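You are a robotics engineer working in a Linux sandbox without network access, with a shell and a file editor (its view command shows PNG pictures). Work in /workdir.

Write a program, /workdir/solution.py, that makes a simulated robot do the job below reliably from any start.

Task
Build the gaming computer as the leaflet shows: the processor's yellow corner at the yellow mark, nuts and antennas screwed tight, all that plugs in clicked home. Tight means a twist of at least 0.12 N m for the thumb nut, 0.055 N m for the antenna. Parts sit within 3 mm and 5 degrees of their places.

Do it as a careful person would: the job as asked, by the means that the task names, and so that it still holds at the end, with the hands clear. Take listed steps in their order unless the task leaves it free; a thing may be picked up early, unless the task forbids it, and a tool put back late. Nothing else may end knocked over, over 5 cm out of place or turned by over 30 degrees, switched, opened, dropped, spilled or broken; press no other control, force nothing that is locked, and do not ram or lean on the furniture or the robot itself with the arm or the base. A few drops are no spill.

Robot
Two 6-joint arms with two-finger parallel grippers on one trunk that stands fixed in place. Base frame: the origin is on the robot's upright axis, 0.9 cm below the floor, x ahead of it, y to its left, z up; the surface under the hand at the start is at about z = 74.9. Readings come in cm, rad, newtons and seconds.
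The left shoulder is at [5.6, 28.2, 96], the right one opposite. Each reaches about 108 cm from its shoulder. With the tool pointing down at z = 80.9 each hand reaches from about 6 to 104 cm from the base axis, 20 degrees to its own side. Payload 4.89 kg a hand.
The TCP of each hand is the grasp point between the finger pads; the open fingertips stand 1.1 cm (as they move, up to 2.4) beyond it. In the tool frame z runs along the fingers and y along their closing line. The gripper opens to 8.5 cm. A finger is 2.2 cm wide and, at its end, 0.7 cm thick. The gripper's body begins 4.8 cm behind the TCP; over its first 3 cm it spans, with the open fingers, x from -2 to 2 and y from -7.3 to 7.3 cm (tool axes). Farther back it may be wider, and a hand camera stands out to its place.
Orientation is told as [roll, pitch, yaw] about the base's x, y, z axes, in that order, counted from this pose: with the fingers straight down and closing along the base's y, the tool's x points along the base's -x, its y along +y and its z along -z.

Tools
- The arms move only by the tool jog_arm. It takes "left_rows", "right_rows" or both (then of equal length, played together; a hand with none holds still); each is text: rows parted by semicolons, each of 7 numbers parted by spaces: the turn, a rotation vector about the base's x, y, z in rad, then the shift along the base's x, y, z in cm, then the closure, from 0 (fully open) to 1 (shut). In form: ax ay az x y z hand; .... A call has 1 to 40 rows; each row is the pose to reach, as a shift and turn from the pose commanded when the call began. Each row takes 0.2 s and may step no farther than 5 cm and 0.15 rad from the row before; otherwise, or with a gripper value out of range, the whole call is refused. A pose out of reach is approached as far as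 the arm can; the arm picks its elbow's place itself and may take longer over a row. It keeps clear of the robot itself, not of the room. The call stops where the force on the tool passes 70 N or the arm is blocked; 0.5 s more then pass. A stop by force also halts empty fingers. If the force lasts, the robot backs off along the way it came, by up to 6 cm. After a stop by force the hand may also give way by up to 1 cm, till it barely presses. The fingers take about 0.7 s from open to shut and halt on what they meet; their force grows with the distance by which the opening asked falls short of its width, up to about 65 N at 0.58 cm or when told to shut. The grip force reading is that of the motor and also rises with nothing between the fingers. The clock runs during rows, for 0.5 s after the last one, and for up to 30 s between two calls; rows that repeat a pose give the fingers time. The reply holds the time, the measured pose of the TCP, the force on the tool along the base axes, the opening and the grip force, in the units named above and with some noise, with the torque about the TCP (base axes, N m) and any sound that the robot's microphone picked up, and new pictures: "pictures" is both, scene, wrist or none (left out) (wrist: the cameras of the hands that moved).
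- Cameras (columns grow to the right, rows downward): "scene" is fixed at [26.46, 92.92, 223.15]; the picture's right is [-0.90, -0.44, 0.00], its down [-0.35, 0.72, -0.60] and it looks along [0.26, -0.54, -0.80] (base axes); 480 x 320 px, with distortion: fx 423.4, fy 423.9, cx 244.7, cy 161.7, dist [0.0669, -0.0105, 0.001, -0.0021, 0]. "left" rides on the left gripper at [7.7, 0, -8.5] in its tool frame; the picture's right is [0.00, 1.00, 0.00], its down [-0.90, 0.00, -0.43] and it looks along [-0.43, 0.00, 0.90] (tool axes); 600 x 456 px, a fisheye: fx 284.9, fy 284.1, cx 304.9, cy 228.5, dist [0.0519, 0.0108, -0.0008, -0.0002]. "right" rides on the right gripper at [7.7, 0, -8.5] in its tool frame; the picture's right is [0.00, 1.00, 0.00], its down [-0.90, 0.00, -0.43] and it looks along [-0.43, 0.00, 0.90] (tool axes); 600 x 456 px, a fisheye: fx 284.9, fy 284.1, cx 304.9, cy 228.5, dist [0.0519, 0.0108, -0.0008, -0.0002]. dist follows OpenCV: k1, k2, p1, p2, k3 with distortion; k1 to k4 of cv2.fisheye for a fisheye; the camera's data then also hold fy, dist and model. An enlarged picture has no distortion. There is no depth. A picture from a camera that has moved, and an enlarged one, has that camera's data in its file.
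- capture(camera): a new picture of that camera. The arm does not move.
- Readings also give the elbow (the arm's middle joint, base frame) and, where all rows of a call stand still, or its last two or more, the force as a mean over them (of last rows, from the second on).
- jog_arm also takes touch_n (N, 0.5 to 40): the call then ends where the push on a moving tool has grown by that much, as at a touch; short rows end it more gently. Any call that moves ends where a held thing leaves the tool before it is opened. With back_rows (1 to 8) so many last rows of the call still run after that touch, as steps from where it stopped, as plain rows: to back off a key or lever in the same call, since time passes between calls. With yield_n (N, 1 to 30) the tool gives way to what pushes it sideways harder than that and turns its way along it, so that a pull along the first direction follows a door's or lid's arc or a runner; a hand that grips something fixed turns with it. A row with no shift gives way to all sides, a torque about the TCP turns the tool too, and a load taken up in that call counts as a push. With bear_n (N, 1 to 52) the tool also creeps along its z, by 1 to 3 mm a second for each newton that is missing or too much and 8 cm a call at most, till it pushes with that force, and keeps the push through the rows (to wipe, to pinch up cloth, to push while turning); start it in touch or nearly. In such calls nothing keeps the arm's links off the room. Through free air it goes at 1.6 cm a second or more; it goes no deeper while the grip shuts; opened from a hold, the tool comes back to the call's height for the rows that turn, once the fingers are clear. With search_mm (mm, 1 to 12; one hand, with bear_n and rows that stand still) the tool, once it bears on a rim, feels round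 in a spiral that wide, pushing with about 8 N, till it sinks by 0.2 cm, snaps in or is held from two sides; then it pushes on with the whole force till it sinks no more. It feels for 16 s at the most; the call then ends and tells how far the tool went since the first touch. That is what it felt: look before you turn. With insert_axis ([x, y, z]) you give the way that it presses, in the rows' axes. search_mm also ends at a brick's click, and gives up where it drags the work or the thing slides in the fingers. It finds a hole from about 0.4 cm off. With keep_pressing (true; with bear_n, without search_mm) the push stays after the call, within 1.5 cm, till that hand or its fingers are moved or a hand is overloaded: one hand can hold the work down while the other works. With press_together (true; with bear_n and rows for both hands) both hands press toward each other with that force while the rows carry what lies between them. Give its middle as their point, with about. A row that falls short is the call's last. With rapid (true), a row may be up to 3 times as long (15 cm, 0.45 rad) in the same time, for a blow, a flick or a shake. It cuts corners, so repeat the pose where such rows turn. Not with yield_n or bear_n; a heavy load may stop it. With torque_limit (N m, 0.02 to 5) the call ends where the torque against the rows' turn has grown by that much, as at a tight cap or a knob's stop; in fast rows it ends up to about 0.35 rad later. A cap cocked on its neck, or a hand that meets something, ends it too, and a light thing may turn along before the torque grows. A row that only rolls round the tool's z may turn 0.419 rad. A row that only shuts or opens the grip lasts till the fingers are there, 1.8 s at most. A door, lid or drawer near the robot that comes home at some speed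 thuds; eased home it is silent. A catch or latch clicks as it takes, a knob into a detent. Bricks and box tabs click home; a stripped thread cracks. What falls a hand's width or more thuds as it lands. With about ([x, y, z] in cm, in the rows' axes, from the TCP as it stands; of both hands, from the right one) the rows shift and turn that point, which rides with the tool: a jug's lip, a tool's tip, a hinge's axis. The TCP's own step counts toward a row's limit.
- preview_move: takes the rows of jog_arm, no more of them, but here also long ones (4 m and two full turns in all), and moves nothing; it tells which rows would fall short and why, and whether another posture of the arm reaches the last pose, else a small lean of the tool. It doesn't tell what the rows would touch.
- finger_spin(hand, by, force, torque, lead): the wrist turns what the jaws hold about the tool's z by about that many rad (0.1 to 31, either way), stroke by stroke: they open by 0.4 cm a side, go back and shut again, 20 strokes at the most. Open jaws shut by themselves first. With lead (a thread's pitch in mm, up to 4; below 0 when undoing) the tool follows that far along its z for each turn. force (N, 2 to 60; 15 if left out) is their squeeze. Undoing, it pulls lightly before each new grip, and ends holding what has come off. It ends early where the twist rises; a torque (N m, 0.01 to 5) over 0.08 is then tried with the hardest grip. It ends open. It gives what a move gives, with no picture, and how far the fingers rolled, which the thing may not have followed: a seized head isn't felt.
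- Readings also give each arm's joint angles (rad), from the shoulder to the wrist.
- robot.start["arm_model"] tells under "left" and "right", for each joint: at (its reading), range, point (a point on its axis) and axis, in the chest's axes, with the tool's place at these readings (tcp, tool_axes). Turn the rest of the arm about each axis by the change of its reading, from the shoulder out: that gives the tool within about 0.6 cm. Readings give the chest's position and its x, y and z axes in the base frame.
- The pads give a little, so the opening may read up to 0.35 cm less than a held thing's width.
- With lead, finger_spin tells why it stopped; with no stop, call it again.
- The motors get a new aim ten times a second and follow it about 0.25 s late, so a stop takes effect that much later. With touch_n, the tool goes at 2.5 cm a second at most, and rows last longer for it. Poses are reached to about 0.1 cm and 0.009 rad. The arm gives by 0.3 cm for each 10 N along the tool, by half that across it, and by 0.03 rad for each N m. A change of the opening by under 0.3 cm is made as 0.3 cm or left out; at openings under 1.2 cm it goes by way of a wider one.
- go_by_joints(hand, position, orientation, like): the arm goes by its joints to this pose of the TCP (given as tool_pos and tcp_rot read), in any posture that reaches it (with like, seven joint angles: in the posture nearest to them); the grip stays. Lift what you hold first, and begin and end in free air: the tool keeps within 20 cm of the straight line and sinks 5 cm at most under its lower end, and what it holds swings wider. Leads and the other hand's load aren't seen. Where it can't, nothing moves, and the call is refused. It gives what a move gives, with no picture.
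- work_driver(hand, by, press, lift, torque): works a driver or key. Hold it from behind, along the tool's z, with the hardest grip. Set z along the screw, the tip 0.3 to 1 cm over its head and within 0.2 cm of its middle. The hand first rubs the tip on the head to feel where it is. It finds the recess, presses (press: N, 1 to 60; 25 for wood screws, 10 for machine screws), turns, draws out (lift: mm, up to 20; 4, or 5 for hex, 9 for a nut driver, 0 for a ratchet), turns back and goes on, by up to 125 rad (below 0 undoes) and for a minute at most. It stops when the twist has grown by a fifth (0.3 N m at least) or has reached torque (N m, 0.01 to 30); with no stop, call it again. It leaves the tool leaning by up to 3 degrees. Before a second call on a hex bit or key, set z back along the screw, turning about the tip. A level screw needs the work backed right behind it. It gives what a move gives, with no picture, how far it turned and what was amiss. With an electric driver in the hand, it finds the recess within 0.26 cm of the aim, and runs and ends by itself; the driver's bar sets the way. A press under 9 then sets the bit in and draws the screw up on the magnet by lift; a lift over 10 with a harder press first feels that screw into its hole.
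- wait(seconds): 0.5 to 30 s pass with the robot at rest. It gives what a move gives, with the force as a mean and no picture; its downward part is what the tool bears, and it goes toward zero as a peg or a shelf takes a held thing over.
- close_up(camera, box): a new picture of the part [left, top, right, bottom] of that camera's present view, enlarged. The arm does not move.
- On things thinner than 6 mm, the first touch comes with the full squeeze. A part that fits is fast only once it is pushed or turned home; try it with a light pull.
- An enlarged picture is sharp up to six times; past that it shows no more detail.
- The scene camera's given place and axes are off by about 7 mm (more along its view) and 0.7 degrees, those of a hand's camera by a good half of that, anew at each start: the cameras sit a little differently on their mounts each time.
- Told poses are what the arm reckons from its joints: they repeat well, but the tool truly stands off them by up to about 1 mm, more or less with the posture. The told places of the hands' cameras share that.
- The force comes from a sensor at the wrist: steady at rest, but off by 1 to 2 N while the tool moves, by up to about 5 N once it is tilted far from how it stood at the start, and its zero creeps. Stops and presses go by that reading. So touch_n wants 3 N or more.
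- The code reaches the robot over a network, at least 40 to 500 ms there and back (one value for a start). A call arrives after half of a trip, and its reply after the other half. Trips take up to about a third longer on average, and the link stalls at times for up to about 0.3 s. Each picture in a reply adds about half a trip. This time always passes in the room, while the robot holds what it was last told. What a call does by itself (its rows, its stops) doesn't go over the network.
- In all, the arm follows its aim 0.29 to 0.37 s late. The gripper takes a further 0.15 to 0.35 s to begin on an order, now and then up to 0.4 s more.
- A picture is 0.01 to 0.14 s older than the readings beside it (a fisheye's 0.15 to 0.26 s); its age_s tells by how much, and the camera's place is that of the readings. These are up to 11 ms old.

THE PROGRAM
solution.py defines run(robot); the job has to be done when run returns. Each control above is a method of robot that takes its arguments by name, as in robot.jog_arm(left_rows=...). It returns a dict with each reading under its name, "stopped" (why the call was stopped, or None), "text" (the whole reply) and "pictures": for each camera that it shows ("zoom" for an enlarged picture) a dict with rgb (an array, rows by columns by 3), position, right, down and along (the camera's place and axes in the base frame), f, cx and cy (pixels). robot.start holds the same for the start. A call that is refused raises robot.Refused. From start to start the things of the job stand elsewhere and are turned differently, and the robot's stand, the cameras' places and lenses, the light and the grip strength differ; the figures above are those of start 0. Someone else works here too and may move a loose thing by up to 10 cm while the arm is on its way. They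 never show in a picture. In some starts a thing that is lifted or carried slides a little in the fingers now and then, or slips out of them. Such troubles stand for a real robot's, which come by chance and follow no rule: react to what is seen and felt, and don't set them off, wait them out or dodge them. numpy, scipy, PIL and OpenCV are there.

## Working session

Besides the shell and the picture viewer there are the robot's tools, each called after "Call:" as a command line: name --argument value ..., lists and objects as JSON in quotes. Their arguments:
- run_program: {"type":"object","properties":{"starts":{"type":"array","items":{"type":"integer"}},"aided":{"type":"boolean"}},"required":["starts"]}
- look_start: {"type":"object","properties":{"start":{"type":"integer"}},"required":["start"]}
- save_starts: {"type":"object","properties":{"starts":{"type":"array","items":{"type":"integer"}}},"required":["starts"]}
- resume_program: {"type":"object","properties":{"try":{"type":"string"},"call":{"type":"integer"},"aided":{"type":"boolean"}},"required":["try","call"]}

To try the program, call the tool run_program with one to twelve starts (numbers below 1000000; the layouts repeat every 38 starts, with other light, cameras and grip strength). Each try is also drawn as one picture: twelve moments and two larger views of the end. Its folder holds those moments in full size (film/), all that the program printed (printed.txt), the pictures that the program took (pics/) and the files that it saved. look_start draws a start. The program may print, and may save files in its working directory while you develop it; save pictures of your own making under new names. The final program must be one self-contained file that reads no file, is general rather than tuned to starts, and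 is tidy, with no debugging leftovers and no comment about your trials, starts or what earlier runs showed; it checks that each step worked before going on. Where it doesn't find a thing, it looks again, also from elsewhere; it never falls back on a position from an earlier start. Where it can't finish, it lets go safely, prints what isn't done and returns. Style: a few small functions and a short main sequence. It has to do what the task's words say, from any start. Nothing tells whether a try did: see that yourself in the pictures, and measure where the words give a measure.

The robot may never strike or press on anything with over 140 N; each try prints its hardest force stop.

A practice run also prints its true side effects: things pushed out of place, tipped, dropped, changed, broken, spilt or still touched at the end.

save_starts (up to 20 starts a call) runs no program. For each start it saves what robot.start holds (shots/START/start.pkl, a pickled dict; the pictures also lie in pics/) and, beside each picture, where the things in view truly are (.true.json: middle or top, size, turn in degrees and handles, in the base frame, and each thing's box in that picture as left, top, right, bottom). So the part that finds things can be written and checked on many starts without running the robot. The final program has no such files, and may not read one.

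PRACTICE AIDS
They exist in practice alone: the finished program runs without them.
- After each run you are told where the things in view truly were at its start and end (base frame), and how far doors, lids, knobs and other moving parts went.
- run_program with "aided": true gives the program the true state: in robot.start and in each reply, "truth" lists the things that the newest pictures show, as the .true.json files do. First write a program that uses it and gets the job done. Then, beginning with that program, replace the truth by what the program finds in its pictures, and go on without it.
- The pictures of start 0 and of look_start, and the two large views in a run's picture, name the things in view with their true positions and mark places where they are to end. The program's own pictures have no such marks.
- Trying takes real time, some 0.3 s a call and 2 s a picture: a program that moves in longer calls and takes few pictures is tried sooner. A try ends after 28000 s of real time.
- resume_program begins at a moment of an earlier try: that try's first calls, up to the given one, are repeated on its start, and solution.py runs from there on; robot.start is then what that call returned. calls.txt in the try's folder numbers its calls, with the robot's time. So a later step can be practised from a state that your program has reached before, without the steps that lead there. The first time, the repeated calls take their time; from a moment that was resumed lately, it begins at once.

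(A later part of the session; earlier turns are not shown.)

```bash
cd /workdir && cat src/c_arm.py src/d_world.py src/e_plan.py
```

```text
# -------------------------------------------------------------------------------------------------------- arms

DOWN = np.diag([-1.0, 1, -1, 1])
UPPER_ARM, FOREARM, SIDE_STEP, WRIST, HAND = 42.5, 39.2, 13.4, 10.0, 24.2
STRETCH, WIDEST, SLACK = UPPER_ARM + FOREARM - 0.6, 8.5, 0.7


def camera_pose(picture):
    return from_axes(picture["right"], picture["down"], picture["along"], picture["position"])


def in_reach(postures):
    """These postures, drawn in as far as the arm's length asks."""
    postures = np.array(postures)
    postures[..., 1] = np.clip(postures[..., 1], 22, np.sqrt(STRETCH ** 2 - postures[..., 2] ** 2))
    return postures


class Arm:
    """One arm. Its posture is told by six numbers: the azimuth of the arm's plane, the wrist's radius and height
    in that plane, and the wrist's pitch, swing and roll."""

    def __init__(self, robot, side):
        self.robot, self.side, self.sign = robot, side, 1 if side == "left" else -1
        self.base = np.array([6, 42 * self.sign, 96.0])
        self.load = self.hold = self.grip = None
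        self.clicks = 0
        self.read(robot.start)
        self.aim, self.opening = self.tool, WIDEST
        self.mount, self.lens = inv(self.tool) @ camera_pose(robot.start["pictures"][side]), np.eye(4)

    def read(self, reply):
        turn = Rotation.from_euler("xyz", reply[self.side + "_tcp_rot"]).as_rotvec()
        self.tool = pose(reply[self.side + "_tool_pos"], turn) @ DOWN
        self.width, self.squeeze = reply[self.side + "_gripper_width"], reply[self.side + "_finger_force"]
        self.force, self.torque = np.array([reply[self.side + "_force"], reply[self.side + "_wrist_torque"]])
        self.clicks += "snap" in str(reply.get("heard"))
        if self.load:
            self.load.pose = self.tool @ self.hold
            if not self.holds(self.grip):
                self.load.holder = self.load = None
                self.aim = self.tool
                raise Trouble("it slipped out of the fingers")
        return reply

    def holds(self, grip):
        return self.squeeze > 5 and max(grip.width - 0.6, 0.3) < self.width < grip.width + 0.4

    def twist(self, point):
        """The torque on the tool about the upright through a point."""
        return (self.torque + np.cross(self.tool[:3, 3] - point, self.force) / 100)[2]

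    def posture(self, tool):
        wrist = tool[..., :3, 3] - HAND * tool[..., :3, 2] - self.base
        radius = np.sqrt(np.maximum(dot(wrist[..., :2], wrist[..., :2]) - SIDE_STEP ** 2, 1))
        azimuth = np.arctan2(wrist[..., 1], wrist[..., 0]) + self.sign * np.arctan2(SIDE_STEP, radius)
        local = pose(turn=-azimuth[..., None] * Z) @ tool @ DOWN
        dip, swing, roll = Rotation.from_matrix(local[..., :3, :3]).as_euler("YXZ").T
        return np.stack([azimuth, radius - WRIST * np.cos(dip), wrist[..., 2] + WRIST * np.sin(dip), -dip, swing, roll], -1)

    def wrist_pose(self, posture, pitch):
        azimuth, radius, height = posture.T[:3, ..., None]
        place = radius * X - self.sign * SIDE_STEP * Y + height * Z
        return pose(self.base, azimuth * Z) @ pose(place, -pitch[..., None] * Y)

    def tool_at(self, posture):
        swing, roll = posture.T[4:, ..., None]
        wrist = self.wrist_pose(posture, posture[..., 3])
        return wrist @ pose(WRIST * X, swing * X) @ pose(-HAND * Z, roll * Z) @ DOWN

    def above(self, tool, height):
        return self.tool_at(in_reach(self.posture(pose(height * Z) @ tool)))

    def spare(self, tool):
        """How much reach is left at these poses; below zero where a joint would be beyond its range."""
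        _, radius, height, pitch, swing, roll = self.posture(tool).T
        allowed = (abs(roll) < 2.97) & (abs(swing) < 1.15) & (pitch > -1) & (pitch < 2) & (radius > 20)
        return np.where(allowed, STRETCH - np.hypot(radius, height), -9)

    def solids(self, tools, hand=None):
        """The boxes of hand, wrist and forearm at each of these poses."""
        posture, s = self.posture(tools), self.sign
        span = np.minimum(norm(posture[:, 1:3]), UPPER_ARM + FOREARM)
        bend = np.arccos(np.clip((FOREARM ** 2 + span ** 2 - UPPER_ARM ** 2) / (2 * FOREARM * span), -1, 1))
        slope = np.arctan2(posture[:, 2], posture[:, 1]) - bend
        wrist = np.array([box(-5.8, 7, -4, 4, -4, 4), box(-4, 4, 4 * s, 18.5 * s, -4, 4)])
        forearm = np.array([box(-FOREARM, 0, 8.5 * s, 17 * s, -4.2, 4.2)])
        return np.concatenate([carry(tools, gripper(self.width) if hand is None else hand),
                               carry(self.wrist_pose(posture, posture[:, 3]), wrist),
                               carry(self.wrist_pose(posture, slope), forearm)], 1)

    @property
    def body(self):
        return self.solids(self.tool[None])[0]

    def jog(self, tools, **options):
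        """Plays these poses as rows, in as many calls as it takes or until a call is stopped; returns why, if so."""
        for first in range(0, len(tools), 40):
            chunk = np.array(tools[first:first + 40])
            rows = np.c_[rotvec(chunk @ inv(self.aim)), chunk[:, :3, 3] - self.aim[:3, 3],
                         np.full(len(chunk), 1 - self.opening / WIDEST)]
            text = ";".join(" ".join(f"{number:.5f}" for number in row) for row in rows)
            reply = self.read(self.robot.jog_arm(**{self.side + "_rows": text}, **options))
            distance, angle = gap(self.tool, chunk[-1])
            self.aim = self.tool if reply["stopped"] or distance > 0.15 or angle > 0.02 else chunk[-1]
            if reply["stopped"] or distance > 0.6 or angle > 0.05:
                return reply["stopped"] or "it fell short"
        return None

    def line(self, goal, step=2.0, rest=1, **options):
        """Moves the tool straight to a pose."""
        distance, angle = gap(self.aim, goal)
        count = int(max(distance / step, angle / 0.1)) + 1
        change = np.r_[goal[:3, 3] - self.aim[:3, 3], rotvec(goal @ inv(self.aim))]
        shares = np.minimum(np.arange(1, count + rest + 1) / count, 1)
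        return self.jog(about(self.aim[:3, 3], np.outer(shares, change)) @ self.aim, **options)

    def shift(self, by, **options):
        return self.line(pose(by) @ self.aim, **options)

    def jaws(self, opening):
        self.opening = float(np.clip(opening, 0, WIDEST))
        return self.jog([self.aim] * 2)

    def press(self, force, **options):
        self.jog([self.aim] * 6, bear_n=force, insert_axis=[0, 0, -1], **options)
        self.aim = self.tool

    def let_go(self, holder):
        self.load.holder, self.load = holder, None
        self.jaws(self.width + SLACK)

    def path(self, postures):
        """The tool's poses along straight lines between postures, at most one row apart."""
        tools = []
        for start, end in zip(postures, postures[1:]):
            probe = self.tool_at(np.linspace(start, end, 13))
            distance, angle = gap(probe[:-1], probe[1:])
            count = int(12 * max(distance.max() / 4.4, angle.max() / 0.135)) + 1
            shares = np.r_[np.arange(count) + 0.5, count] / count
            tools += list(self.tool_at(start + np.outer(shares, end - start)))
        return np.array(tools)


# ------------------------------------------------------------------------------------------------------ things


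LEAFLET = block(0, 15.3, 42, 29.7, -0.3, 0, "white").moved(pose(turn=np.pi / 3 * X))


class Thing:
    def __init__(self, name, shape, scale, place):
        self.name, self.shape, self.scale, self.pose = name, shape.moved(scaling(scale)), scale, place
        self.size = np.ptp(corners(self.shape.solids), axis=0)
        self.middle = corners(self.shape.solids).min(0) + self.size / 2
        self.lost = False

    @property
    def centre(self):
        return apply(self.pose, self.middle)

    @property
    def solids(self):
        return carry(self.pose, self.shape.solids)

    @property
    def cores(self):
        return carry(self.pose, self.shape.cores)


class Part(Thing):
    def __init__(self, name, kind, holder, nest, seat):
        super().__init__(name, kind.shape, holder.scale, holder.pose @ pose(np.multiply(nest, holder.scale)))
        self.kind, self.holder, self.seat = kind, holder, pose(np.multiply(seat, holder.scale))
        self.turns = yawed(np.arange(kind.turns) * 2 * np.pi / kind.turns)
        self.lost, self.strayed, self.fast = kind is GRAPHICS_CARD, False, False


# ------------------------------------------------------------------------------------------------------- grips

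TILTS = np.radians(np.arange(-67.5, 68, 7.5))


@dataclass
class Grips:
    """Ways to hold a part: the tool's pose in the part's axes, the width between the jaws, how deep they take it,
    what the grip costs, and whether the part can be mounted so."""
    tool: np.ndarray
    width: np.ndarray
    bite: np.ndarray
    cost: np.ndarray
    mounts: np.ndarray

    def __getitem__(self, which):
        return Grips(*(values[which] for values in vars(self).values()))

    def __len__(self):
        return len(self.cost)

    def some(self, count):
        """A mixed choice that favours the cheap ones."""
        return self[np.argsort(self.cost + 8 * RANDOM.random(len(self)))[:count]]

    def hands(self):
        """The boxes of the pads once they are shut, and of the hand as it comes with the jaws a little open."""
        made = {w: np.concatenate([gripper(w + 0.2)[:4], gripper(w + SLACK)]) for w in set(self.width)}
        return np.array([made[w] for w in self.width])


def side_grips(solid, axis, out, bite, extra, mounts):
    """Grips that close along an axis of a box and come in over one of its sides."""
    half, closing = norm(solid[1:]), np.eye(3)[axis]
    sideways, width = np.cross(closing, out), 2 * half[axis]
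    room = max(half @ abs(sideways) - 1.2, 0)
    count = int(room / 1.4 + 0.3)
    for offset, tilt, sign in itertools.product(np.arange(-count, count + 1) * room / max(count, 1), TILTS, (1, -1)):
        along = np.sin(tilt) * sideways - np.cos(tilt) * out
        height = half @ abs(out) - bite + 0.5 + 0.6 * (np.cos(tilt) + abs(np.sin(tilt)))
        origin = solid[0] + offset * sideways + height * out + (1.1 - fingertip(width)) * along
        cost = (3 * tilt ** 2 + 1.2 * abs(tilt) / max(bite, 0.3) + 0.25 * offset ** 2) * (1 if mounts else 0.15)
        tool = from_axes(np.cross(sign * closing, along), sign * closing, along, origin)
        yield tool, width, bite, cost + extra, mounts and abs(tilt) < 1.1


@functools.lru_cache(None)
def grips_of(part):
    mounting = {(index, axis): (bite * part.scale, cost) for index, axis, bite, cost in part.kind.grips}
    rows, boxes = [], enumerate(part.shape.solids[:2])
    for (index, solid), axis, out in itertools.product(boxes, range(3), (X, Y, Z, -X, -Y, -Z)):
        size = 2 * norm(solid[1:])
        if out[2] > 0 and (index, axis) in mounting:
            rows += side_grips(solid, axis, out, *mounting[index, axis], True)
        elif out[axis] == 0 and 0.4 < size[axis] < WIDEST - SLACK:
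            for bite in {np.clip(size @ abs(out) - 0.25, 0.35, most) for most in (1.0, 2.0)}:
                rows += side_grips(solid, axis, out, bite, 1 / bite + 0.5 / np.delete(size, axis).min(), False)
    grips = Grips(*map(np.array, zip(*rows)))
    return grips[clearance(carry(grips.tool, grips.hands()), part.shape.cores, 0.1) > -0.02]


@functools.lru_cache(None)
def pokes():
    """The shut fingertips with their lowest point at the origin, turned and tilted in every way."""
    rows = [(turn @ tool, *rest) for tool, *rest in side_grips(box(0, 0, 0, 0, 1, 1), 0, Z, 1, 0, True)
            for turn in yawed(np.arange(12) * np.pi / 12)]
    return Grips(*map(np.array, zip(*rows)))


def from_above(tools):
    return (tools[..., 2, 2] < -0.3) & (abs(tools[..., 2, 1]) < 0.5)


def grip_costs(arm, grips, places, obstacles):
    """What each grip costs with the part at each of these places; infinite where it can't be."""
    hands, costs = grips.hands(), np.full((len(places), len(grips)), np.inf)
    tools = places[:, None] @ grips.tool
    place, grip = np.nonzero(from_above(tools))
    if len(grip):
        tools = tools[place, grip]
        spare = np.minimum(arm.spare(tools), arm.spare(pose(3 * Z) @ tools))
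        place, grip, tools, spare = (values[spare > 0] for values in (place, grip, tools, spare))
    if len(grip):
        solids = arm.solids(tools, hands[grip])
        room = np.minimum(clearance(solids[:, :10], obstacles, 0.6), clearance(solids[:, 10:], obstacles, 0.9) - 0.2)
        roll = np.maximum(abs(arm.posture(tools)[:, 5]) - 1.5, 0)
        cost = grips.cost[grip] + 0.15 * np.maximum(3 - spare, 0) ** 2 + 6 * (0.6 - room) ** 3 + 0.1 * roll ** 2
        costs[place, grip] = np.where(room > 0.08, cost, np.inf)
    return costs


def cheapest(grips, costs):
    """The grips that can be at one of the places, each at its lowest cost."""
    return replace(grips, cost=costs.min(0))[np.isfinite(costs.min(0))]
```

```bash
cd /workdir && cat src/f_vision.py src/g_bench.py
```

```text
# ------------------------------------------------------------------------------------------------------ vision

DIRECTIONS = 8


def hue_plane(rgb):
    """A colour's place in the plane of hue and saturation, and the logarithm of its brightness."""
    red, green, blue = np.moveaxis(np.asarray(rgb, np.float32), -1, 0)
    value = np.maximum(np.maximum(red, green), blue) + 12
    return np.stack([red - (green + blue) / 2, 0.87 * (green - blue)], -1) / value[..., None], np.log(value)


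class View:
    """An enlarged picture from a hand's camera, with the boxes of the arms that may hide things in it."""

    def __init__(self, picture, arm, blockers):
        self.rgb, self.arm, self.blockers = picture["rgb"], arm, blockers
        self.focal, self.middle, self.told = picture["f"], np.array([picture["cx"], picture["cy"]]), camera_pose(picture)
        self.size = np.array(self.rgb.shape[1::-1])
        self.image = cv2.GaussianBlur(np.sqrt(self.rgb.astype(np.float32) + 12), (0, 0), 0.8)
        self.grain = max(0.12, 2 * float(np.median(norm(np.diff(self.image[::4], axis=1)))))

    @property
    def pose(self):
        return self.told @ self.arm.lens

    @property
    def tool(self):
        return self.told @ inv(self.arm.mount)

    def pixels(self, points):
        """Where points, given in the camera's axes, are in the picture."""
        return self.middle + self.focal * points[..., :2] / np.maximum(points[..., 2:], 1)

    def shows(self, pixels):
        return ((pixels > 4) & (pixels < self.size - 5)).all(-1)

    def evidence(self):
        """For each named colour and each direction of an edge, how much every pixel speaks for it."""
        hue, light = hue_plane(cv2.GaussianBlur(self.rgb, (0, 0), 0.8))
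        layers = []
        for colour in COLOURS.values():
            own_hue, own_light = hue_plane(colour)
            paler = dot(hue - own_hue, own_hue / max(norm(own_hue), 0.2))
            miss = (dot(hue - own_hue, hue - own_hue) - 0.6 * paler ** 2) / 0.13 ** 2 + (light - own_light) ** 2 / 0.5 ** 2
            likely = np.exp(-miss / 2)
            layers.append(np.minimum(np.log(0.35 + 0.65 * likely / min(likely.mean() + 0.01, 0.2)), 1.5))
        slopes = [cv2.Sobel(self.image, -1, *order) / 8 for order in ((1, 0), (0, 1))]
        strength = dot(slopes[0], slopes[0]) + dot(slopes[1], slopes[1])
        for angle in np.arange(DIRECTIONS) * np.pi / DIRECTIONS:
            across = float(np.cos(angle)) * slopes[1] - float(np.sin(angle)) * slopes[0]
            layers.append((dot(across, across) / (strength + 1e-9)) ** 8 * strength / (strength + self.grain ** 2))
        free = np.ones(self.rgb.shape[:2], np.float32)
        for outline in corners(carry(inv(self.pose), self.blockers)[:, None]):
            if outline[:, 2].min() > 1:
                cv2.fillConvexPoly(free, cv2.convexHull(self.pixels(outline).astype(np.int32)), 0)
        return np.array(layers, np.float32), free

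    def softened(self, blur):
        """The evidence at a size that forgives a miss of so many pixels, and the factor that it was shrunk by."""
        layers, free = self.evidence
        shrink, soft = min(1, 1.2 / blur), []
        for index, layer in enumerate(layers):
            if index >= len(COLOURS):
                layer = cv2.dilate(layer, np.ones((2 * round(blur / 2) + 1,) * 2, np.uint8))
                layer = layer - 0.7 * cv2.blur(layer, (int(12 * blur) + 9,) * 2)
            small = cv2.resize(layer * free, None, fx=shrink, fy=shrink, interpolation=cv2.INTER_AREA)
            soft.append(cv2.GaussianBlur(small, (0, 0), 0.8))
        return np.array(soft), shrink

    def crossings(self, pixels, tangents, reach):
        """Across each model edge: the offsets of the picture's edges and their strengths, in half pixels' steps."""
        normals, offsets = tangents[:, ::-1] * [-1, 1], np.arange(-reach - 1, reach + 1.1, 0.5)
        lines = pixels[:, None] + offsets[:, None] * normals[:, None]
        profile = np.mean([cv2.remap(self.image, (lines + s * tangents[:, None]).astype(np.float32), None, cv2.INTER_LINEAR,
                                     borderMode=cv2.BORDER_REPLICATE) for s in (-3, -1, 1, 3)], 0)
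        slope = norm(profile[:, 2:] - profile[:, :-2])
        before, peak, after = slope[:, :-2], slope[:, 1:-1], slope[:, 2:]
        fine = np.clip(0.25 * (before - after) / (before + after - 2 * peak - 1e-6), -0.25, 0.25)
        return offsets[2:-2] + fine, (peak > before) * (peak >= after) * peak ** 2 / (peak ** 2 + self.grain ** 2)


def outlined(edges):
    """Which edge samples, given in a camera's axes, are creases that face it or lie on the outline."""
    a, b = dot(edges[..., 0, :], edges[..., 2, :]) < 0, dot(edges[..., 0, :], edges[..., 3, :]) < 0
    bend = dot(edges[..., 2, :], edges[..., 3, :]) / dot(edges[..., 2, :], edges[..., 2, :])
    return np.where((bend > 0.5) & (bend < 0.999), a ^ b, a | b)


def bare(shape):
    """Edge and skin samples without those that the shape itself covers."""
    axes = shape.cores[:, 1:] / dot(shape.cores[:, 1:], shape.cores[:, 1:])[..., None]

    def outside(points):
        return (abs(np.tensordot(points, axes, (1, 2)) - dot(shape.cores[:, :1], axes)).max(2) > 0.99).all(1)

    open_edges = outside(shape.edges[:, 0] + 0.05 * shape.edges[:, 3])
    open_skin = np.all([outside(shape.skin[:, 0] + d * unit(shape.skin[:, 1])) for d in (0.05, 0.35, 0.7)], 0)
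    return shape.edges[open_edges], shape.skin[open_skin], shape.colours[open_skin]


def likeness(views, shape, poses, slack, samples=120):
    """How well the shape's colours and edges fit the pictures at each pose, give or take slack cm."""
    edges, skin, colours = bare(shape)
    area = norm(skin[:, 1])
    area /= np.sqrt((colours[:, None] == colours) @ area)
    chosen = RANDOM.choice(len(skin), samples, p=area / area.sum())
    skin, colours = skin[chosen], np.array([list(COLOURS).index(name) for name in colours[chosen]])
    edges = edges[RANDOM.permutation(len(edges))[:samples]]
    sums = np.zeros((2, 2, len(poses)))
    for view in views:
        local = (inv(view.pose) @ poses).astype(np.float32)
        layers, shrink = view.softened(max(slack * view.focal / np.median(norm(local[:, :3, 3])), 1))

        def tally(layer, pixels, counts):
            column, row = np.clip((pixels + 0.5) * shrink, 0, np.array(layers.shape[:0:-1]) - 1).astype(int).transpose(2, 0, 1)
            inside = counts & view.shows(pixels)
            return (layers[layer, row, column] * inside).sum(1), (inside.sum(1) + counts.sum(1)) / 2 + 1

        for part in np.array_split(np.arange(len(poses)), len(poses) * samples // 200000 + 1):
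            faces, lines = carry(local[part], skin.astype(np.float32)), carry(local[part], edges.astype(np.float32))
            sums[0][:, part] += tally(colours, view.pixels(faces[:, :, 0]), dot(faces[:, :, 0], faces[:, :, 1]) < 0)
            pixels = view.pixels(lines[:, :, 0])
            run = view.pixels(lines[:, :, 0] + 0.1 * lines[:, :, 1]) - pixels
            direction = np.rint(np.arctan2(run[..., 1], run[..., 0]) * DIRECTIONS / np.pi).astype(int) % DIRECTIONS
            sums[1][:, part] += tally(len(COLOURS) + direction, pixels, outlined(lines))
    return sums[0, 0] / sums[0, 1] + 3 * sums[1, 0] / sums[1, 1]


def search(views, shape, poses, jitter, tries=2400):
    """The likeliest poses near a coarse set of guesses, best first, with their scores. jitter: how far off a guess
    may be, as a shift, a turn and a change of size."""
    middle, slack = corners(shape.solids).mean(0), max(jitter[:3])
    scores = likeness(views, shape, poses, slack)
    for share, kept in ((1, 60), (0.6, 30), (0.35, 15), (0.2, 8), (0.1, 5)):
        poses = np.repeat(poses[np.resize(np.argsort(-scores), kept), None], tries // kept, 1)
        change = RANDOM.normal(size=poses.shape[:2] + (7,)) * np.multiply(jitter, share)
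        change[:, 0] = 0
        poses = about(poses[..., :3, :3] @ middle + poses[..., :3, 3], change) @ poses
        poses[..., :3, :3] *= 1 + change[..., 6, None, None]
        scores = likeness(views, shape, poses.reshape(-1, 4, 4), 0.6 * share * slack, 300).reshape(len(poses), -1)
        poses, scores = poses[np.arange(len(poses)), scores.argmax(1)], scores.max(1)
    return poses[np.argsort(-scores)], np.sort(scores)[::-1]


def rounded_off(edges, radii, creases):
    """Where edge samples, given in a camera's axes, appear when the edges are rounded."""
    corner, aside = unit(edges[:, 2:]).sum(1), unit(np.cross(edges[:, 0], edges[:, 1]))
    outward = np.where(creases[:, None], unit(corner), aside * np.sign(dot(aside, corner))[:, None])
    return edges[:, 0] + radii[:, None] * (outward - corner)


def edge_rows(view, shape, blockers, place, nudged):
    """The model's visible edge samples in one picture: pixels, tangents, and how they move with each unknown."""
    edges = carry(place, shape.edges)
    seen = np.nonzero(outlined(edges) & view.shows(view.pixels(edges[:, 0])) & (edges[:, 0, 2] > 2))[0]
    facing = dot(edges[seen, :1], edges[seen, 2:]) < 0
    solids = np.concatenate([carry(place, shape.cores), carry(inv(view.pose), blockers)])
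    seen = seen[~hidden(edges[seen, 0] + 0.03 * (edges[seen, 2:] * facing[..., None]).sum(1), np.zeros(3), solids)]
    points, pixels = shape.edges[seen, 0], view.pixels(edges[seen, 0])
    tangents = unit(view.pixels(edges[seen, 0] + 0.01 * edges[seen, 1]) - pixels)
    slopes = np.array([dot(view.pixels(apply(T, points)) - pixels, tangents[:, ::-1] * [-1, 1]) for T in nudged]).T
    doubt = np.hypot(0.7, 0.02 * view.focal / edges[seen, 0, 2])
    return view.pixels(rounded_off(edges[seen], shape.radii[seen], facing.all(1))), tangents, slopes, doubt


def leverage(slopes):
    """Weights for edge samples, by which the few that alone tell of an unknown count for more."""
    weights = dot(slopes @ inv(slopes.T @ slopes / len(slopes) + np.eye(slopes.shape[1])), slopes) + 1
    return weights / weights.sum()


def settle(offsets, strengths, slopes, doubt, x, starts):
    """From each start, the nearest step of the unknowns that puts the model's edges on the pictures' edges.
    Returns the steps, best first, and the share of the edges that each of them finds."""
    rows, weights, steps = np.arange(len(slopes)), leverage(slopes), starts
    products = (slopes[:, :, None] * slopes[:, None]).reshape(len(slopes), -1)
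    for width, kept in ((3, 150), (1.7, 80), (1.2, 40), (0.9, 20)) if len(starts) > 1 else ((1.3, 1), (0.9, 1), (0.9, 1)):
        blur = 2 * width * float(np.median(doubt))
        near, pull = (np.pad(cv2.GaussianBlur(table, (0, 1), blur, borderType=cv2.BORDER_CONSTANT), ((0, 0), (1, 1)))
                      for table in (strengths, strengths * offsets))
        pull, near = pull / (near + 1e-9), np.minimum(2.5 * blur * near, 1)
        for last in (False, False, False, True):
            columns = np.clip(2 * steps @ slopes.T + near.shape[1] / 2, 0, near.shape[1] - 1).astype(int)
            shares = near[rows, columns] @ weights
            best = np.argsort(0.002 * dot(x + steps, x + steps) - shares)[:kept]
            steps, shares, columns = steps[best], shares[best], columns[best]
            if not last:
                trust = 0.15 * near[rows, columns] / (near[rows, columns] + 0.15) / doubt ** 2
                normal = (trust @ products).reshape(-1, len(x), len(x)) + np.eye(len(x))
                steps = np.linalg.solve(normal, ((trust * pull[rows, columns]) @ slopes - x)[..., None])[..., 0]
    return steps, near[rows, columns] ** 3 @ weights


def fit(sightings, places, sigma):
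    """Fits unknowns, each near zero within its sigma, so that model edges lie on the pictures' edges.

    sightings: (view, shape, boxes that may hide it). places(x): each shape's pose in its camera's axes.
    Returns the unknowns and the share of the model's edges that were found."""
    x, nudges = np.zeros(len(sigma)), 0.01 * np.eye(len(sigma))
    for spreads in ((1.2, 0.6, 0.3), (0.5,), ()):
        variants = np.array([places((x + nudge) * sigma) for nudge in nudges])
        rows = [(sighting[0], *edge_rows(*sighting, T, variants[:, n]))
                for n, (sighting, T) in enumerate(zip(sightings, places(x * sigma)))]
        rows = [row for row in rows if len(row[1])]
        if sum(len(row[1]) for row in rows) < 12:
            return x * sigma, 0.0
        slopes, doubt = 100 * np.vstack([row[3] for row in rows]), np.hstack([row[4] for row in rows])
        reach = int(np.clip(3 * max(spreads, default=0) * np.percentile(norm(slopes), 80), 10, 120))
        offsets, strengths = map(np.vstack, zip(*(row[0].crossings(*row[1:3], reach) for row in rows)))
        steps = np.zeros((1, len(x)))
        for width in spreads:
            jumps = RANDOM.normal(size=(1500, len(x))) * RANDOM.random((1500, 1)) * (RANDOM.random((1500, len(x))) < 0.7)
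            starts = np.vstack([steps, steps[RANDOM.integers(len(steps), size=1500)] + 2 * width * jumps])
            some = slice(None, None, len(slopes) // 700 + 1)
            steps = settle(offsets[some], strengths[some], slopes[some], doubt[some], x, starts)[0]
        steps, shares = settle(offsets, strengths, slopes, doubt, x, steps[:1])
        x = x + steps[0]
    return x * sigma, float(shares[0])


# ------------------------------------------------------------------------------------------------------- bench

class Bench:
    """The robot, and what it knows of the things on the table."""

    def __init__(self, robot):
        self.robot, self.arms = robot, [Arm(robot, "left"), Arm(robot, "right")]
        self.frame, self.trays, self.parts, self.things = None, [], [], []

    def other(self, arm):
        return self.arms[arm is self.arms[0]]

    def obstacles(self, *but):
        table = box(30, 250, -150, 150, 0, self.frame.pose[2, 3] if self.frame else 0)[None]
        return np.concatenate([table] + [thing.solids for thing in self.things if thing not in but])

    def ground(self, points, *but):
        """The height of the highest known surface at each of these points."""
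        solids = self.obstacles(*but)
        offsets = (points[:, None] - solids[:, 0]) * [1, 1, 0]
        under = (abs(dot(offsets[:, :, None], solids[:, 1:])) <= dot(solids[:, 1:], solids[:, 1:])).all(2)
        return (under * (solids[:, 0, 2] + abs(solids[:, 1:, 2]).sum(1))).max(1)

    def inland(self, points, beyond=0):
        """How far points lie within the stretch of table that the frame and the trays, and so much behind, take up."""
        outline = np.vstack([corners(self.frame.solids)] + [corners(tray.solids) + depth * tray.pose[:3, 1]
                                                            for tray in self.trays for depth in (0, beyond)])
        sides = ConvexHull(outline[:, :2]).equations
        return -(points[..., :2] @ sides[:, :2].T + sides[:, 2]).max(-1)

    def offset(self, part):
        """How far a part is from its seat: sideways, upward and in angle."""
        local = inv(self.frame.pose @ part.seat) @ part.pose
        angle = np.arccos(min(local[2, 2], 1)) if part.kind.torque else gap(local, part.turns)[1].min()
        return norm(local[:2, 3]), local[2, 3], angle

    def seated(self, part):
        sideways, upward, angle = self.offset(part)
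        return sideways < 0.27 and upward < part.kind.rests + 0.1 and angle < (0.05 if part.size[2] < 1 else 0.09)

    def move(self, thing, place):
        """Notes a thing's new pose; what sits in it goes along."""
        for part in self.parts:
            if part.holder is thing:
                part.pose = place @ inv(thing.pose) @ part.pose
        thing.pose = place
        for arm in self.arms:
            if arm.load is thing:
                arm.hold = inv(arm.tool) @ place

    def look(self, arm, points, margin=1.0):
        """An enlarged picture of some points and of so many cm around them."""
        lens = self.robot.start["pictures"][arm.side]
        local = apply(inv(arm.tool @ arm.mount @ arm.lens), points)
        angle = np.arctan2(norm(local[:, :2]), local[:, 2])[:, None]
        pixels = [lens["cx"], lens["cy"]] + lens["f"] * unit(local[:, :2]) * (angle + lens["dist"][0] * angle ** 3)
        border = margin * lens["f"] / norm(local)[:, None]
        size = np.array(lens["rgb"].shape[1::-1])
        low, high = np.clip([(pixels - border).min(0), (pixels + border).max(0)], 0, size)
        half = np.clip((high - low) / 2, max(50, 0.3 * max(high - low)), 220)
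        middle = np.clip((low + high) / 2, half, size - half)
        reply = self.robot.close_up(camera=arm.side, box=[int(side) for side in (*middle - half, *middle + half)])
        return View(reply["pictures"]["zoom"], arm, np.concatenate([each.body for each in self.arms]))

    def room(self, arm, tools, enough):
        """How far the arm and its load stay from everything else at each of these poses."""
        solids = arm.solids(tools)
        if arm.load:
            solids = np.concatenate([solids, carry(tools @ arm.hold, arm.load.shape.solids)], 1)
        return np.minimum(clearance(solids, self.obstacles(arm.load), enough),
                          clearance(solids, self.other(arm).body, 2 * enough) / 2)

    def route(self, arm, goal):
        """A free way to a pose, as straight as can be; None if there is none."""
        ends = arm.posture(np.array([arm.aim, goal]))
        margins = self.room(arm, np.array([arm.aim, goal]), 2.5) - 0.15
        lifts = [(0, 0), (3, 3), (6, 6), (10, 10), (15, 15), (22, 22), *RANDOM.uniform(0, 28, (80, 2))]
        for attempt, lift in enumerate(lifts):
            vias = ends.copy()
            vias[:, 2] += lift
            if attempt > 5:
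                vias += RANDOM.normal(size=(2, 6)) * [0.1, 8, 0, 0.2, 0.2, 0.3] * RANDOM.uniform(0, 1.3, (2, 1))
                vias = np.array([vias[0], vias.mean(0) + RANDOM.uniform(0, 1, 6) * [0, -25, 12, 0, 0, 0], vias[1]])
            tools = arm.path([ends[0], *in_reach(vias)[:3 * attempt], ends[1]])
            needed = np.minimum(*(margin + 0.3 * norm((tools - end)[:, :2, 3]) + 3 * gap(tools, end)[1]
                                  for margin, end in zip(margins, (arm.aim, goal))))
            if (self.room(arm, tools, 2.5) >= np.minimum(needed, 2.4)).all():
                return tools
        return None

    def travel(self, arm, goal):
        tools = self.route(arm, goal)
        if tools is None:
            raise Trouble(f"the {arm.side} arm has no free way")
        stopped = arm.jog([*tools, goal])
        if stopped:
            raise Trouble(f"the {arm.side} arm was stopped on its way: {stopped}")

    def park(self, arm):
        aside = pose([42, 52 * arm.sign, 112]) @ DOWN
        if gap(arm.aim, aside)[0] > 1:
            self.travel(arm, aside)

    def viewpoints(self, arm, target, distance, slant):
        """Free poses of the tool from which its camera sees a point from above, past the fingers."""
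        count = 500
        lean = unit(RANDOM.normal(size=(count, 3)) * [1, 1, 0]) * slant * RANDOM.random((count, 1)) ** 0.5
        eye = arm.mount[:3, 3] + distance * unit(Z - 0.2 * X)
        tools = pose(target, lean) @ yawed(RANDOM.uniform(-np.pi, np.pi, count)) @ DOWN @ pose(-eye)
        tools = tools[arm.spare(tools) > 1]
        return tools[self.room(arm, tools, 3) >= 3] if len(tools) else tools
```

```bash
cd /workdir && cat src/h_survey.py src/h_track.py
```

```text
# ------------------------------------------------------------------------------------------------------ survey

FACING = np.arange(-0.75, 0.76, 0.15) - np.pi / 2


def upright(xs, ys, zs, yaws):
    """Upright poses on a grid of places and turns."""
    rows = np.array(np.meshgrid(xs, ys, zs, yaws)).reshape(4, -1).T
    return pose(rows[:, :3], rows[:, 3:] * Z)


def placed(views, shape, guess, sigma, blockers=NOTHING, axes=None):
    """The pose near a guess at which a shape fits the pictures, and the share of its edges that they show.

    sigma: how far it may have shifted along and turned about the axes, by default the base's at its middle."""
    axes = pose(apply(guess, corners(shape.solids).mean(0))) if axes is None else axes
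    cameras, local = inv(np.array([view.pose for view in views])), inv(axes) @ guess
    x, share = fit([(view, shape, np.concatenate([view.blockers, blockers])) for view in views],
                   lambda x: cameras @ axes @ pose(x[:3], x[3:]) @ local, np.array(sigma))
    return axes @ pose(x[:3], x[3:]) @ local, share


def found(name, views, shape, guesses, jitter):
    """The thing at the best of some coarse guesses."""
    poses, scores = search(views, shape, guesses, jitter)
    if scores[0] < 0.9:
        raise Trouble(f"the {name} is not to be seen")
    scale = norm(poses[0, :3, 0])
    return Thing(name, shape, scale, poses[0] @ scaling(1 / scale))


def spread_out(bench, arm, target, distances):
    """Viewpoints at these distances that differ as much as they can."""
    chosen = [arm.aim]
    for distance in distances:
        for stretch in (1, 1.3, 1.7):
            tools = bench.viewpoints(arm, target, distance * stretch, 0.6 * stretch)
            if len(tools) > 5:
                break
        else:
            raise Trouble("the camera finds no place to look from")
        apart = [np.minimum(gap(tools, T)[1], 1.3) + gap(tools @ arm.mount, T @ arm.mount)[0] / 25 for T in chosen]
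        chosen.append(tools[np.min(apart, 0).argmax()])
    return sorted(chosen[1:], key=lambda tool: arm.posture(tool)[5])


def adjust(bench, frame_views, pad_views, sigma):
    """Finds where the cameras truly sit, and the frame's pose and size, from pictures of it and of the pads."""
    frame, pads = bench.frame, open_pads()
    marks, pad_marks = corners(FRAME.solids)[::7], corners(pads.solids)

    def rays(view, shape, guess, points):
        place, share = placed([view], shape, guess, sigma, axes=view.pose if shape is pads else None)
        return unit(apply(inv(view.pose) @ place, points)), 500 * (share > 0.33)

    seen = [rays(view, frame.shape, frame.pose, marks * frame.scale) for view in frame_views]
    seen += [rays(view, pads, view.tool, pad_marks) for view in pad_views]
    spreads = np.r_[2, 2, 2, 0.1, 0.05, [0.3] * 6, [0.007] * 6, [0.05] * 3 * len(frame_views)]

    def unpack(x):
        lenses = dict(zip(bench.arms, pose(x[5:11].reshape(2, 3), x[11:17].reshape(2, 3))))
        return pose(x[:3]) @ frame.pose @ pose(turn=x[3] * Z), frame.scale + x[4], lenses, x[17:].reshape(-1, 3)

    def misses(x):
        place, scale, lenses, arm_errors = unpack(x * spreads)
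        points = [apply(place, marks * scale) + error for error in arm_errors]
        points += [apply(view.tool, pad_marks) for view in pad_views]
        return np.hstack([x] + [np.ravel(unit(apply(inv(view.told @ lenses[view.arm]), where)) - ray) * weight
                                for view, where, (ray, weight) in zip(frame_views + pad_views, points, seen)])

    place, scale, lenses, _ = unpack(least_squares(misses, 0 * spreads, loss="soft_l1", f_scale=1.5).x * spreads)
    bench.frame = bench.things[0] = Thing("frame", FRAME, scale, place)
    for arm in bench.arms:
        arm.lens = lenses[arm]


def calibrate(bench):
    frame_views, pad_views = [], []
    for arm in bench.arms[::-1]:
        bench.park(bench.other(arm))
        for tool in spread_out(bench, arm, bench.frame.centre, (22, 22, 40, 30)):
            bench.travel(arm, tool)
            frame_views.append(bench.look(arm, corners(bench.frame.solids)))
        pad_views.append(bench.look(arm, corners(arm.body[:4])))
        pad_views[-1].blockers = arm.body[:0]
    for sigma in ([0.4, 0.4, 0.5, 0.01, 0.01, 0.01], [0.1, 0.1, 0.1, 0.004, 0.004, 0.004]):
        adjust(bench, frame_views, pad_views, sigma)


def overview(bench, shift):
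    """A picture from high above each half of the table."""
    for arm in bench.arms:
        bench.travel(arm, pose(shift + [74, 3 + 25 * arm.sign, 121], -0.2 * Y) @ DOWN)
    return [bench.look(arm, [(x, arm.tool[1, 3] + y, 75) for x, y in ((60, 0), (85, -38), (85, 38), (190, 0))])
            for arm in bench.arms]


def find_tray(bench, view, shape):
    frame, side = bench.frame, view.arm.side
    filled = joined(shape, *(kind.shape.moved(pose(nest)) for _, kind, where, nest, _ in STEPS
                             if where == side and kind is not GRAPHICS_CARD)).moved(scaling(frame.scale))
    _, y, z = frame.pose[:3, 3]
    guesses = upright(np.arange(62, 102, 2.5), y + view.arm.sign * np.arange(15, 48, 2.5), z, FACING)
    rough = found(side + " tray", [view], filled, guesses, [1, 1, 0, 0, 0, 0.06, 0])
    return Thing(rough.name, shape, frame.scale, placed([view], filled, rough.pose, [0.2, 0.2, 0, 0, 0, 0.01])[0])


def survey(bench, views):
    """Finds the frame, the leaflet and the trays with their parts, and where the cameras truly sit."""
    guesses = upright(np.arange(62, 102, 3), np.arange(-33, 40, 3), 74.5, np.arange(0, 2 * np.pi, 0.2))
    bench.frame = found("frame", views, FRAME, guesses, [1.2, 1.2, 0.6, 0, 0, 0.08, 0.03])
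    _, y, z = bench.frame.pose[:3, 3]
    guesses = upright(np.arange(88, 130, 3), y + np.arange(-36, 37, 3), z, FACING)
    bench.things = [bench.frame, found("leaflet", views, LEAFLET, guesses, [1.5, 1.5, 0, 0, 0, 0.06, 0.02]),
                    Thing("room for the trays", hull(55, 115, -75, 75, 0, 11), 1, pose(z * Z))]
    calibrate(bench)
    trays = {view.arm.side: find_tray(bench, view, shape) for view, shape in zip(views, (LEFT_TRAY, RIGHT_TRAY))}
    bench.parts = [Part(name, kind, trays[side], nest, seat) for name, kind, side, nest, seat in STEPS]
    bench.trays, bench.things[2:] = [*trays.values()], [*trays.values(), *bench.parts]


def look_around(bench):
    for shift in (0 * X, 8 * Z - 8 * X, 10 * Y - 4 * X, -10 * Y - 4 * X):
        try:
            return survey(bench, overview(bench, shift))
        except Trouble as trouble:
            print(f"Looking again: {trouble}")
    raise Trouble("the things of the job were not found")


# ------------------------------------------------------------------------------------------------ keeping track

def judged(bench, views, thing, guess, sigma, axes=None):
    """A score for how well the pictures show a thing near a guess, and its pose there."""
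    blockers = np.concatenate([other.cores for other in bench.things if other is not thing])
    place, share = placed(views, thing.shape, guess, sigma, blockers, axes)
    return share + likeness(views, thing.shape, place[None], 0.05, 900)[0] / 4, place


def watch(bench, views, thing, sigma, axes=None):
    """Moves a thing's model onto its pictures, if they show it near where it was."""
    score, place = judged(bench, views, thing, thing.pose, sigma, axes)
    if score < (0.6 if thing is bench.frame else 1.3):
        wide = judged(bench, views, thing, thing.pose, np.multiply(sigma, 4), axes)
        score, place = wide if wide[0] > score + 0.12 else (score, place)
    thing.lost = score < 0.4
    if thing.lost:
        raise Trouble(f"the {thing.name} is not where it was")
    bench.move(thing, place)


def watch_frame(bench, view, doubt):
    watch(bench, [view], bench.frame, doubt * np.array([1, 1, 0.5, 0, 0, 0.05]))


def watch_load(bench, arm, view, doubt):
    """Sees how the part lies between the pads."""
    part, pads = arm.load, arm.tool @ pose((fingertip(arm.width) - 1) * Z)
    sigma = doubt * np.array([1, 0.1, 1, 0.05, 0.25, 0.05])
    try:
        watch(bench, [view], part, sigma, pads)
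    except Trouble:
        guesses = pads @ about(0 * X, RANDOM.normal(size=(9000, 6)) * [1, 0, 1, 0, 0.5, 0]) @ inv(pads) @ part.pose
        view = bench.look(arm, [pads[:3, 3]], 0.6 * norm(part.size))
        bench.move(part, guesses[likeness([view], part.shape, guesses, 0.2, 300).argmax()])
        watch(bench, [view], part, 2 * sigma, pads)
    distance, angle = gap(arm.grip.tool, inv(arm.hold))
    if distance > 0.4 or angle > 0.1:
        arm.grip = replace(arm.grip, tool=inv(arm.hold))
        raise Trouble("it has slid in the fingers")


def check_corner(views, part):
    """Makes sure at which corner the processor has its yellow mark."""
    places = part.pose @ yawed([0, np.pi])
    here, opposite = likeness(views, PROCESSOR_MARK.moved(scaling(part.scale)), places, 0.05)
    if opposite > here + 0.5:
        part.pose = places[1]
        raise Trouble("its yellow corner lies the other way")


def views_of(bench, point, radius, distances):
    """Pictures of all within a radius of a point, from these distances and from different sides."""
    arm, views = min(bench.arms, key=lambda each: norm(each.base - point)), []
    bench.park(bench.other(arm))
    for tool in spread_out(bench, arm, point, distances):
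        bench.travel(arm, tool)
        if not arm.load and arm.opening < WIDEST:
            arm.jaws(WIDEST)
        views.append(bench.look(arm, [point], radius))
    return views


def refind(bench, holder):
    """Finds the frame or a tray anew, with all that is in it."""
    views, span, foot = views_of(bench, holder.centre, 24, (42,)), np.arange(-12, 13, 2), holder.pose[:3, 3]
    filled = joined(holder.shape, *(part.shape.moved(inv(holder.pose) @ part.pose) for part in bench.parts
                                    if part.holder is holder and not part.lost))
    guesses = pose(foot) @ upright(span, span, 0, np.arange(-5, 6) * 0.15) @ pose(-foot) @ holder.pose
    rough = search(views, filled, guesses, [1, 1, 0, 0, 0, 0.06, 0])[0][0]
    place, share = placed(views, filled, rough, [0.2, 0.2, 0, 0, 0, 0.01])
    if share < 0.3:
        raise Trouble(f"the {holder.name} is not to be seen")
    bench.move(holder, place)
    holder.lost = False


def resting(part):
    """The part on each of the sides that it can rest on, with its middle over the origin."""
    turns = pose(turn=np.pi / 2 * np.array([0 * X, X, 2 * X, -X, Y, -Y])) @ pose(-part.middle)
    heights = abs(turns[:, 2, :3]) @ part.size
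    steady = (heights < 2.4 * heights.min()) & (np.arange(6) < (3 if part.kind.torque else 6)) | (np.arange(6) == 0)
    return (pose(np.outer(heights / 2, Z)) @ turns)[steady]


def spot(bench, views, part, middle, radius):
    """The likeliest pose of a part that rests somewhere near a point."""
    step, table = np.clip(np.sort(part.size)[1] / 3, 0.9, 1.8), bench.frame.pose[2, 3]
    span = np.arange(-radius, radius + step, step)
    points = upright(middle[0] + span, middle[1] + span, table + 0.3, 0)[:, :3, 3]
    points = points[norm((points - middle)[:, :2]) < radius]
    raised = np.c_[points[:, :2], bench.ground(points, part)]
    guesses = pose(np.vstack([points, raised[raised[:, 2] > table + 0.8]]))
    guesses = guesses[:, None, None] @ yawed(np.arange(24) * np.pi / 12)[:, None] @ resting(part)
    return search(views, part.shape, guesses.reshape(-1, 4, 4), [step / 2, step / 2, 0.4, 0.1, 0.1, 0.1, 0])[0][0]


def sharpen(bench, views, part, guess):
    """The score and pose of the best fit near a rough guess, or near a turn of it that takes up the same room."""
    turns = Rotation.create_group("O").as_rotvec()
    turns = about(part.middle, np.c_[0 * turns, turns][np.argsort(norm(turns))])
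    fits = []
    for turn in turns[(abs(np.log(abs(turns[:, :3, :3]) @ part.size / part.size)) < 0.05).all(1)]:
        rough = search(views, part.shape, (guess @ turn)[None], [0.4, 0.4, 0.3, 0.07, 0.07, 0.05, 0], 600)[0][0]
        fits.append(judged(bench, views, part, rough, [0.3, 0.3, 0.3, 0.05, 0.05, 0.05], rough @ pose(part.middle)))
    return max(fits, key=lambda each: each[0] + 0.05 * (each is fits[0]))


def views_for(bench, part, point, radius, distance):
    """Two pictures in which to look for a part, with its twin left out."""
    views = views_of(bench, point, radius + norm(part.size) / 2, (distance, distance))
    twins = [other.solids for other in bench.parts if other.kind is part.kind and other is not part]
    for view in views:
        view.blockers = np.concatenate([view.blockers, *twins])
    return views


def locate(bench, part):
    """Finds a part: first where it was, then ever farther off."""
    if part.holder:
        refind(bench, part.holder)
    table = bench.frame.pose[2, 3]
    last = np.r_[part.centre[:2], table + 2]
    others = upright(np.arange(66, 112, 15), np.arange(-64, 65, 16), table + 2, 0)[:, :3, 3]
    others = sorted(others[bench.inland(others, 20) > -4], key=lambda point: norm(point - last))
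    for middle in [last, *others]:
        views = views_for(bench, part, middle, 11, 36)
        score, place = judged(bench, views, part, part.pose, [0.3, 0.3, 0.2, 0.03, 0.03, 0.03])
        if score < 1:
            elsewhere = sharpen(bench, views, part, spot(bench, views, part, middle, 13))
            score, place = elsewhere if elsewhere[0] > score + 0.15 else (score, place)
        if score > 0.55:
            score, place = sharpen(bench, views_for(bench, part, apply(place, part.middle), 1.5, 21), part, place)
        if score > 0.8:
            return settle_on(bench, part, place)
    raise Trouble("it is nowhere to be seen")


def settle_on(bench, part, place):
    """Notes where a part was found, and in what."""
    stayed = norm(apply(place, part.middle) - part.centre) < 0.5 and place[:3, 2] @ part.pose[:3, 2] > 0.998
    if not stayed or part.holder not in bench.trays or part.kind is GRAPHICS_CARD:
        part.pose, part.strayed = place, True
        part.holder = bench.frame if bench.seated(part) else None
    part.lost = False
```

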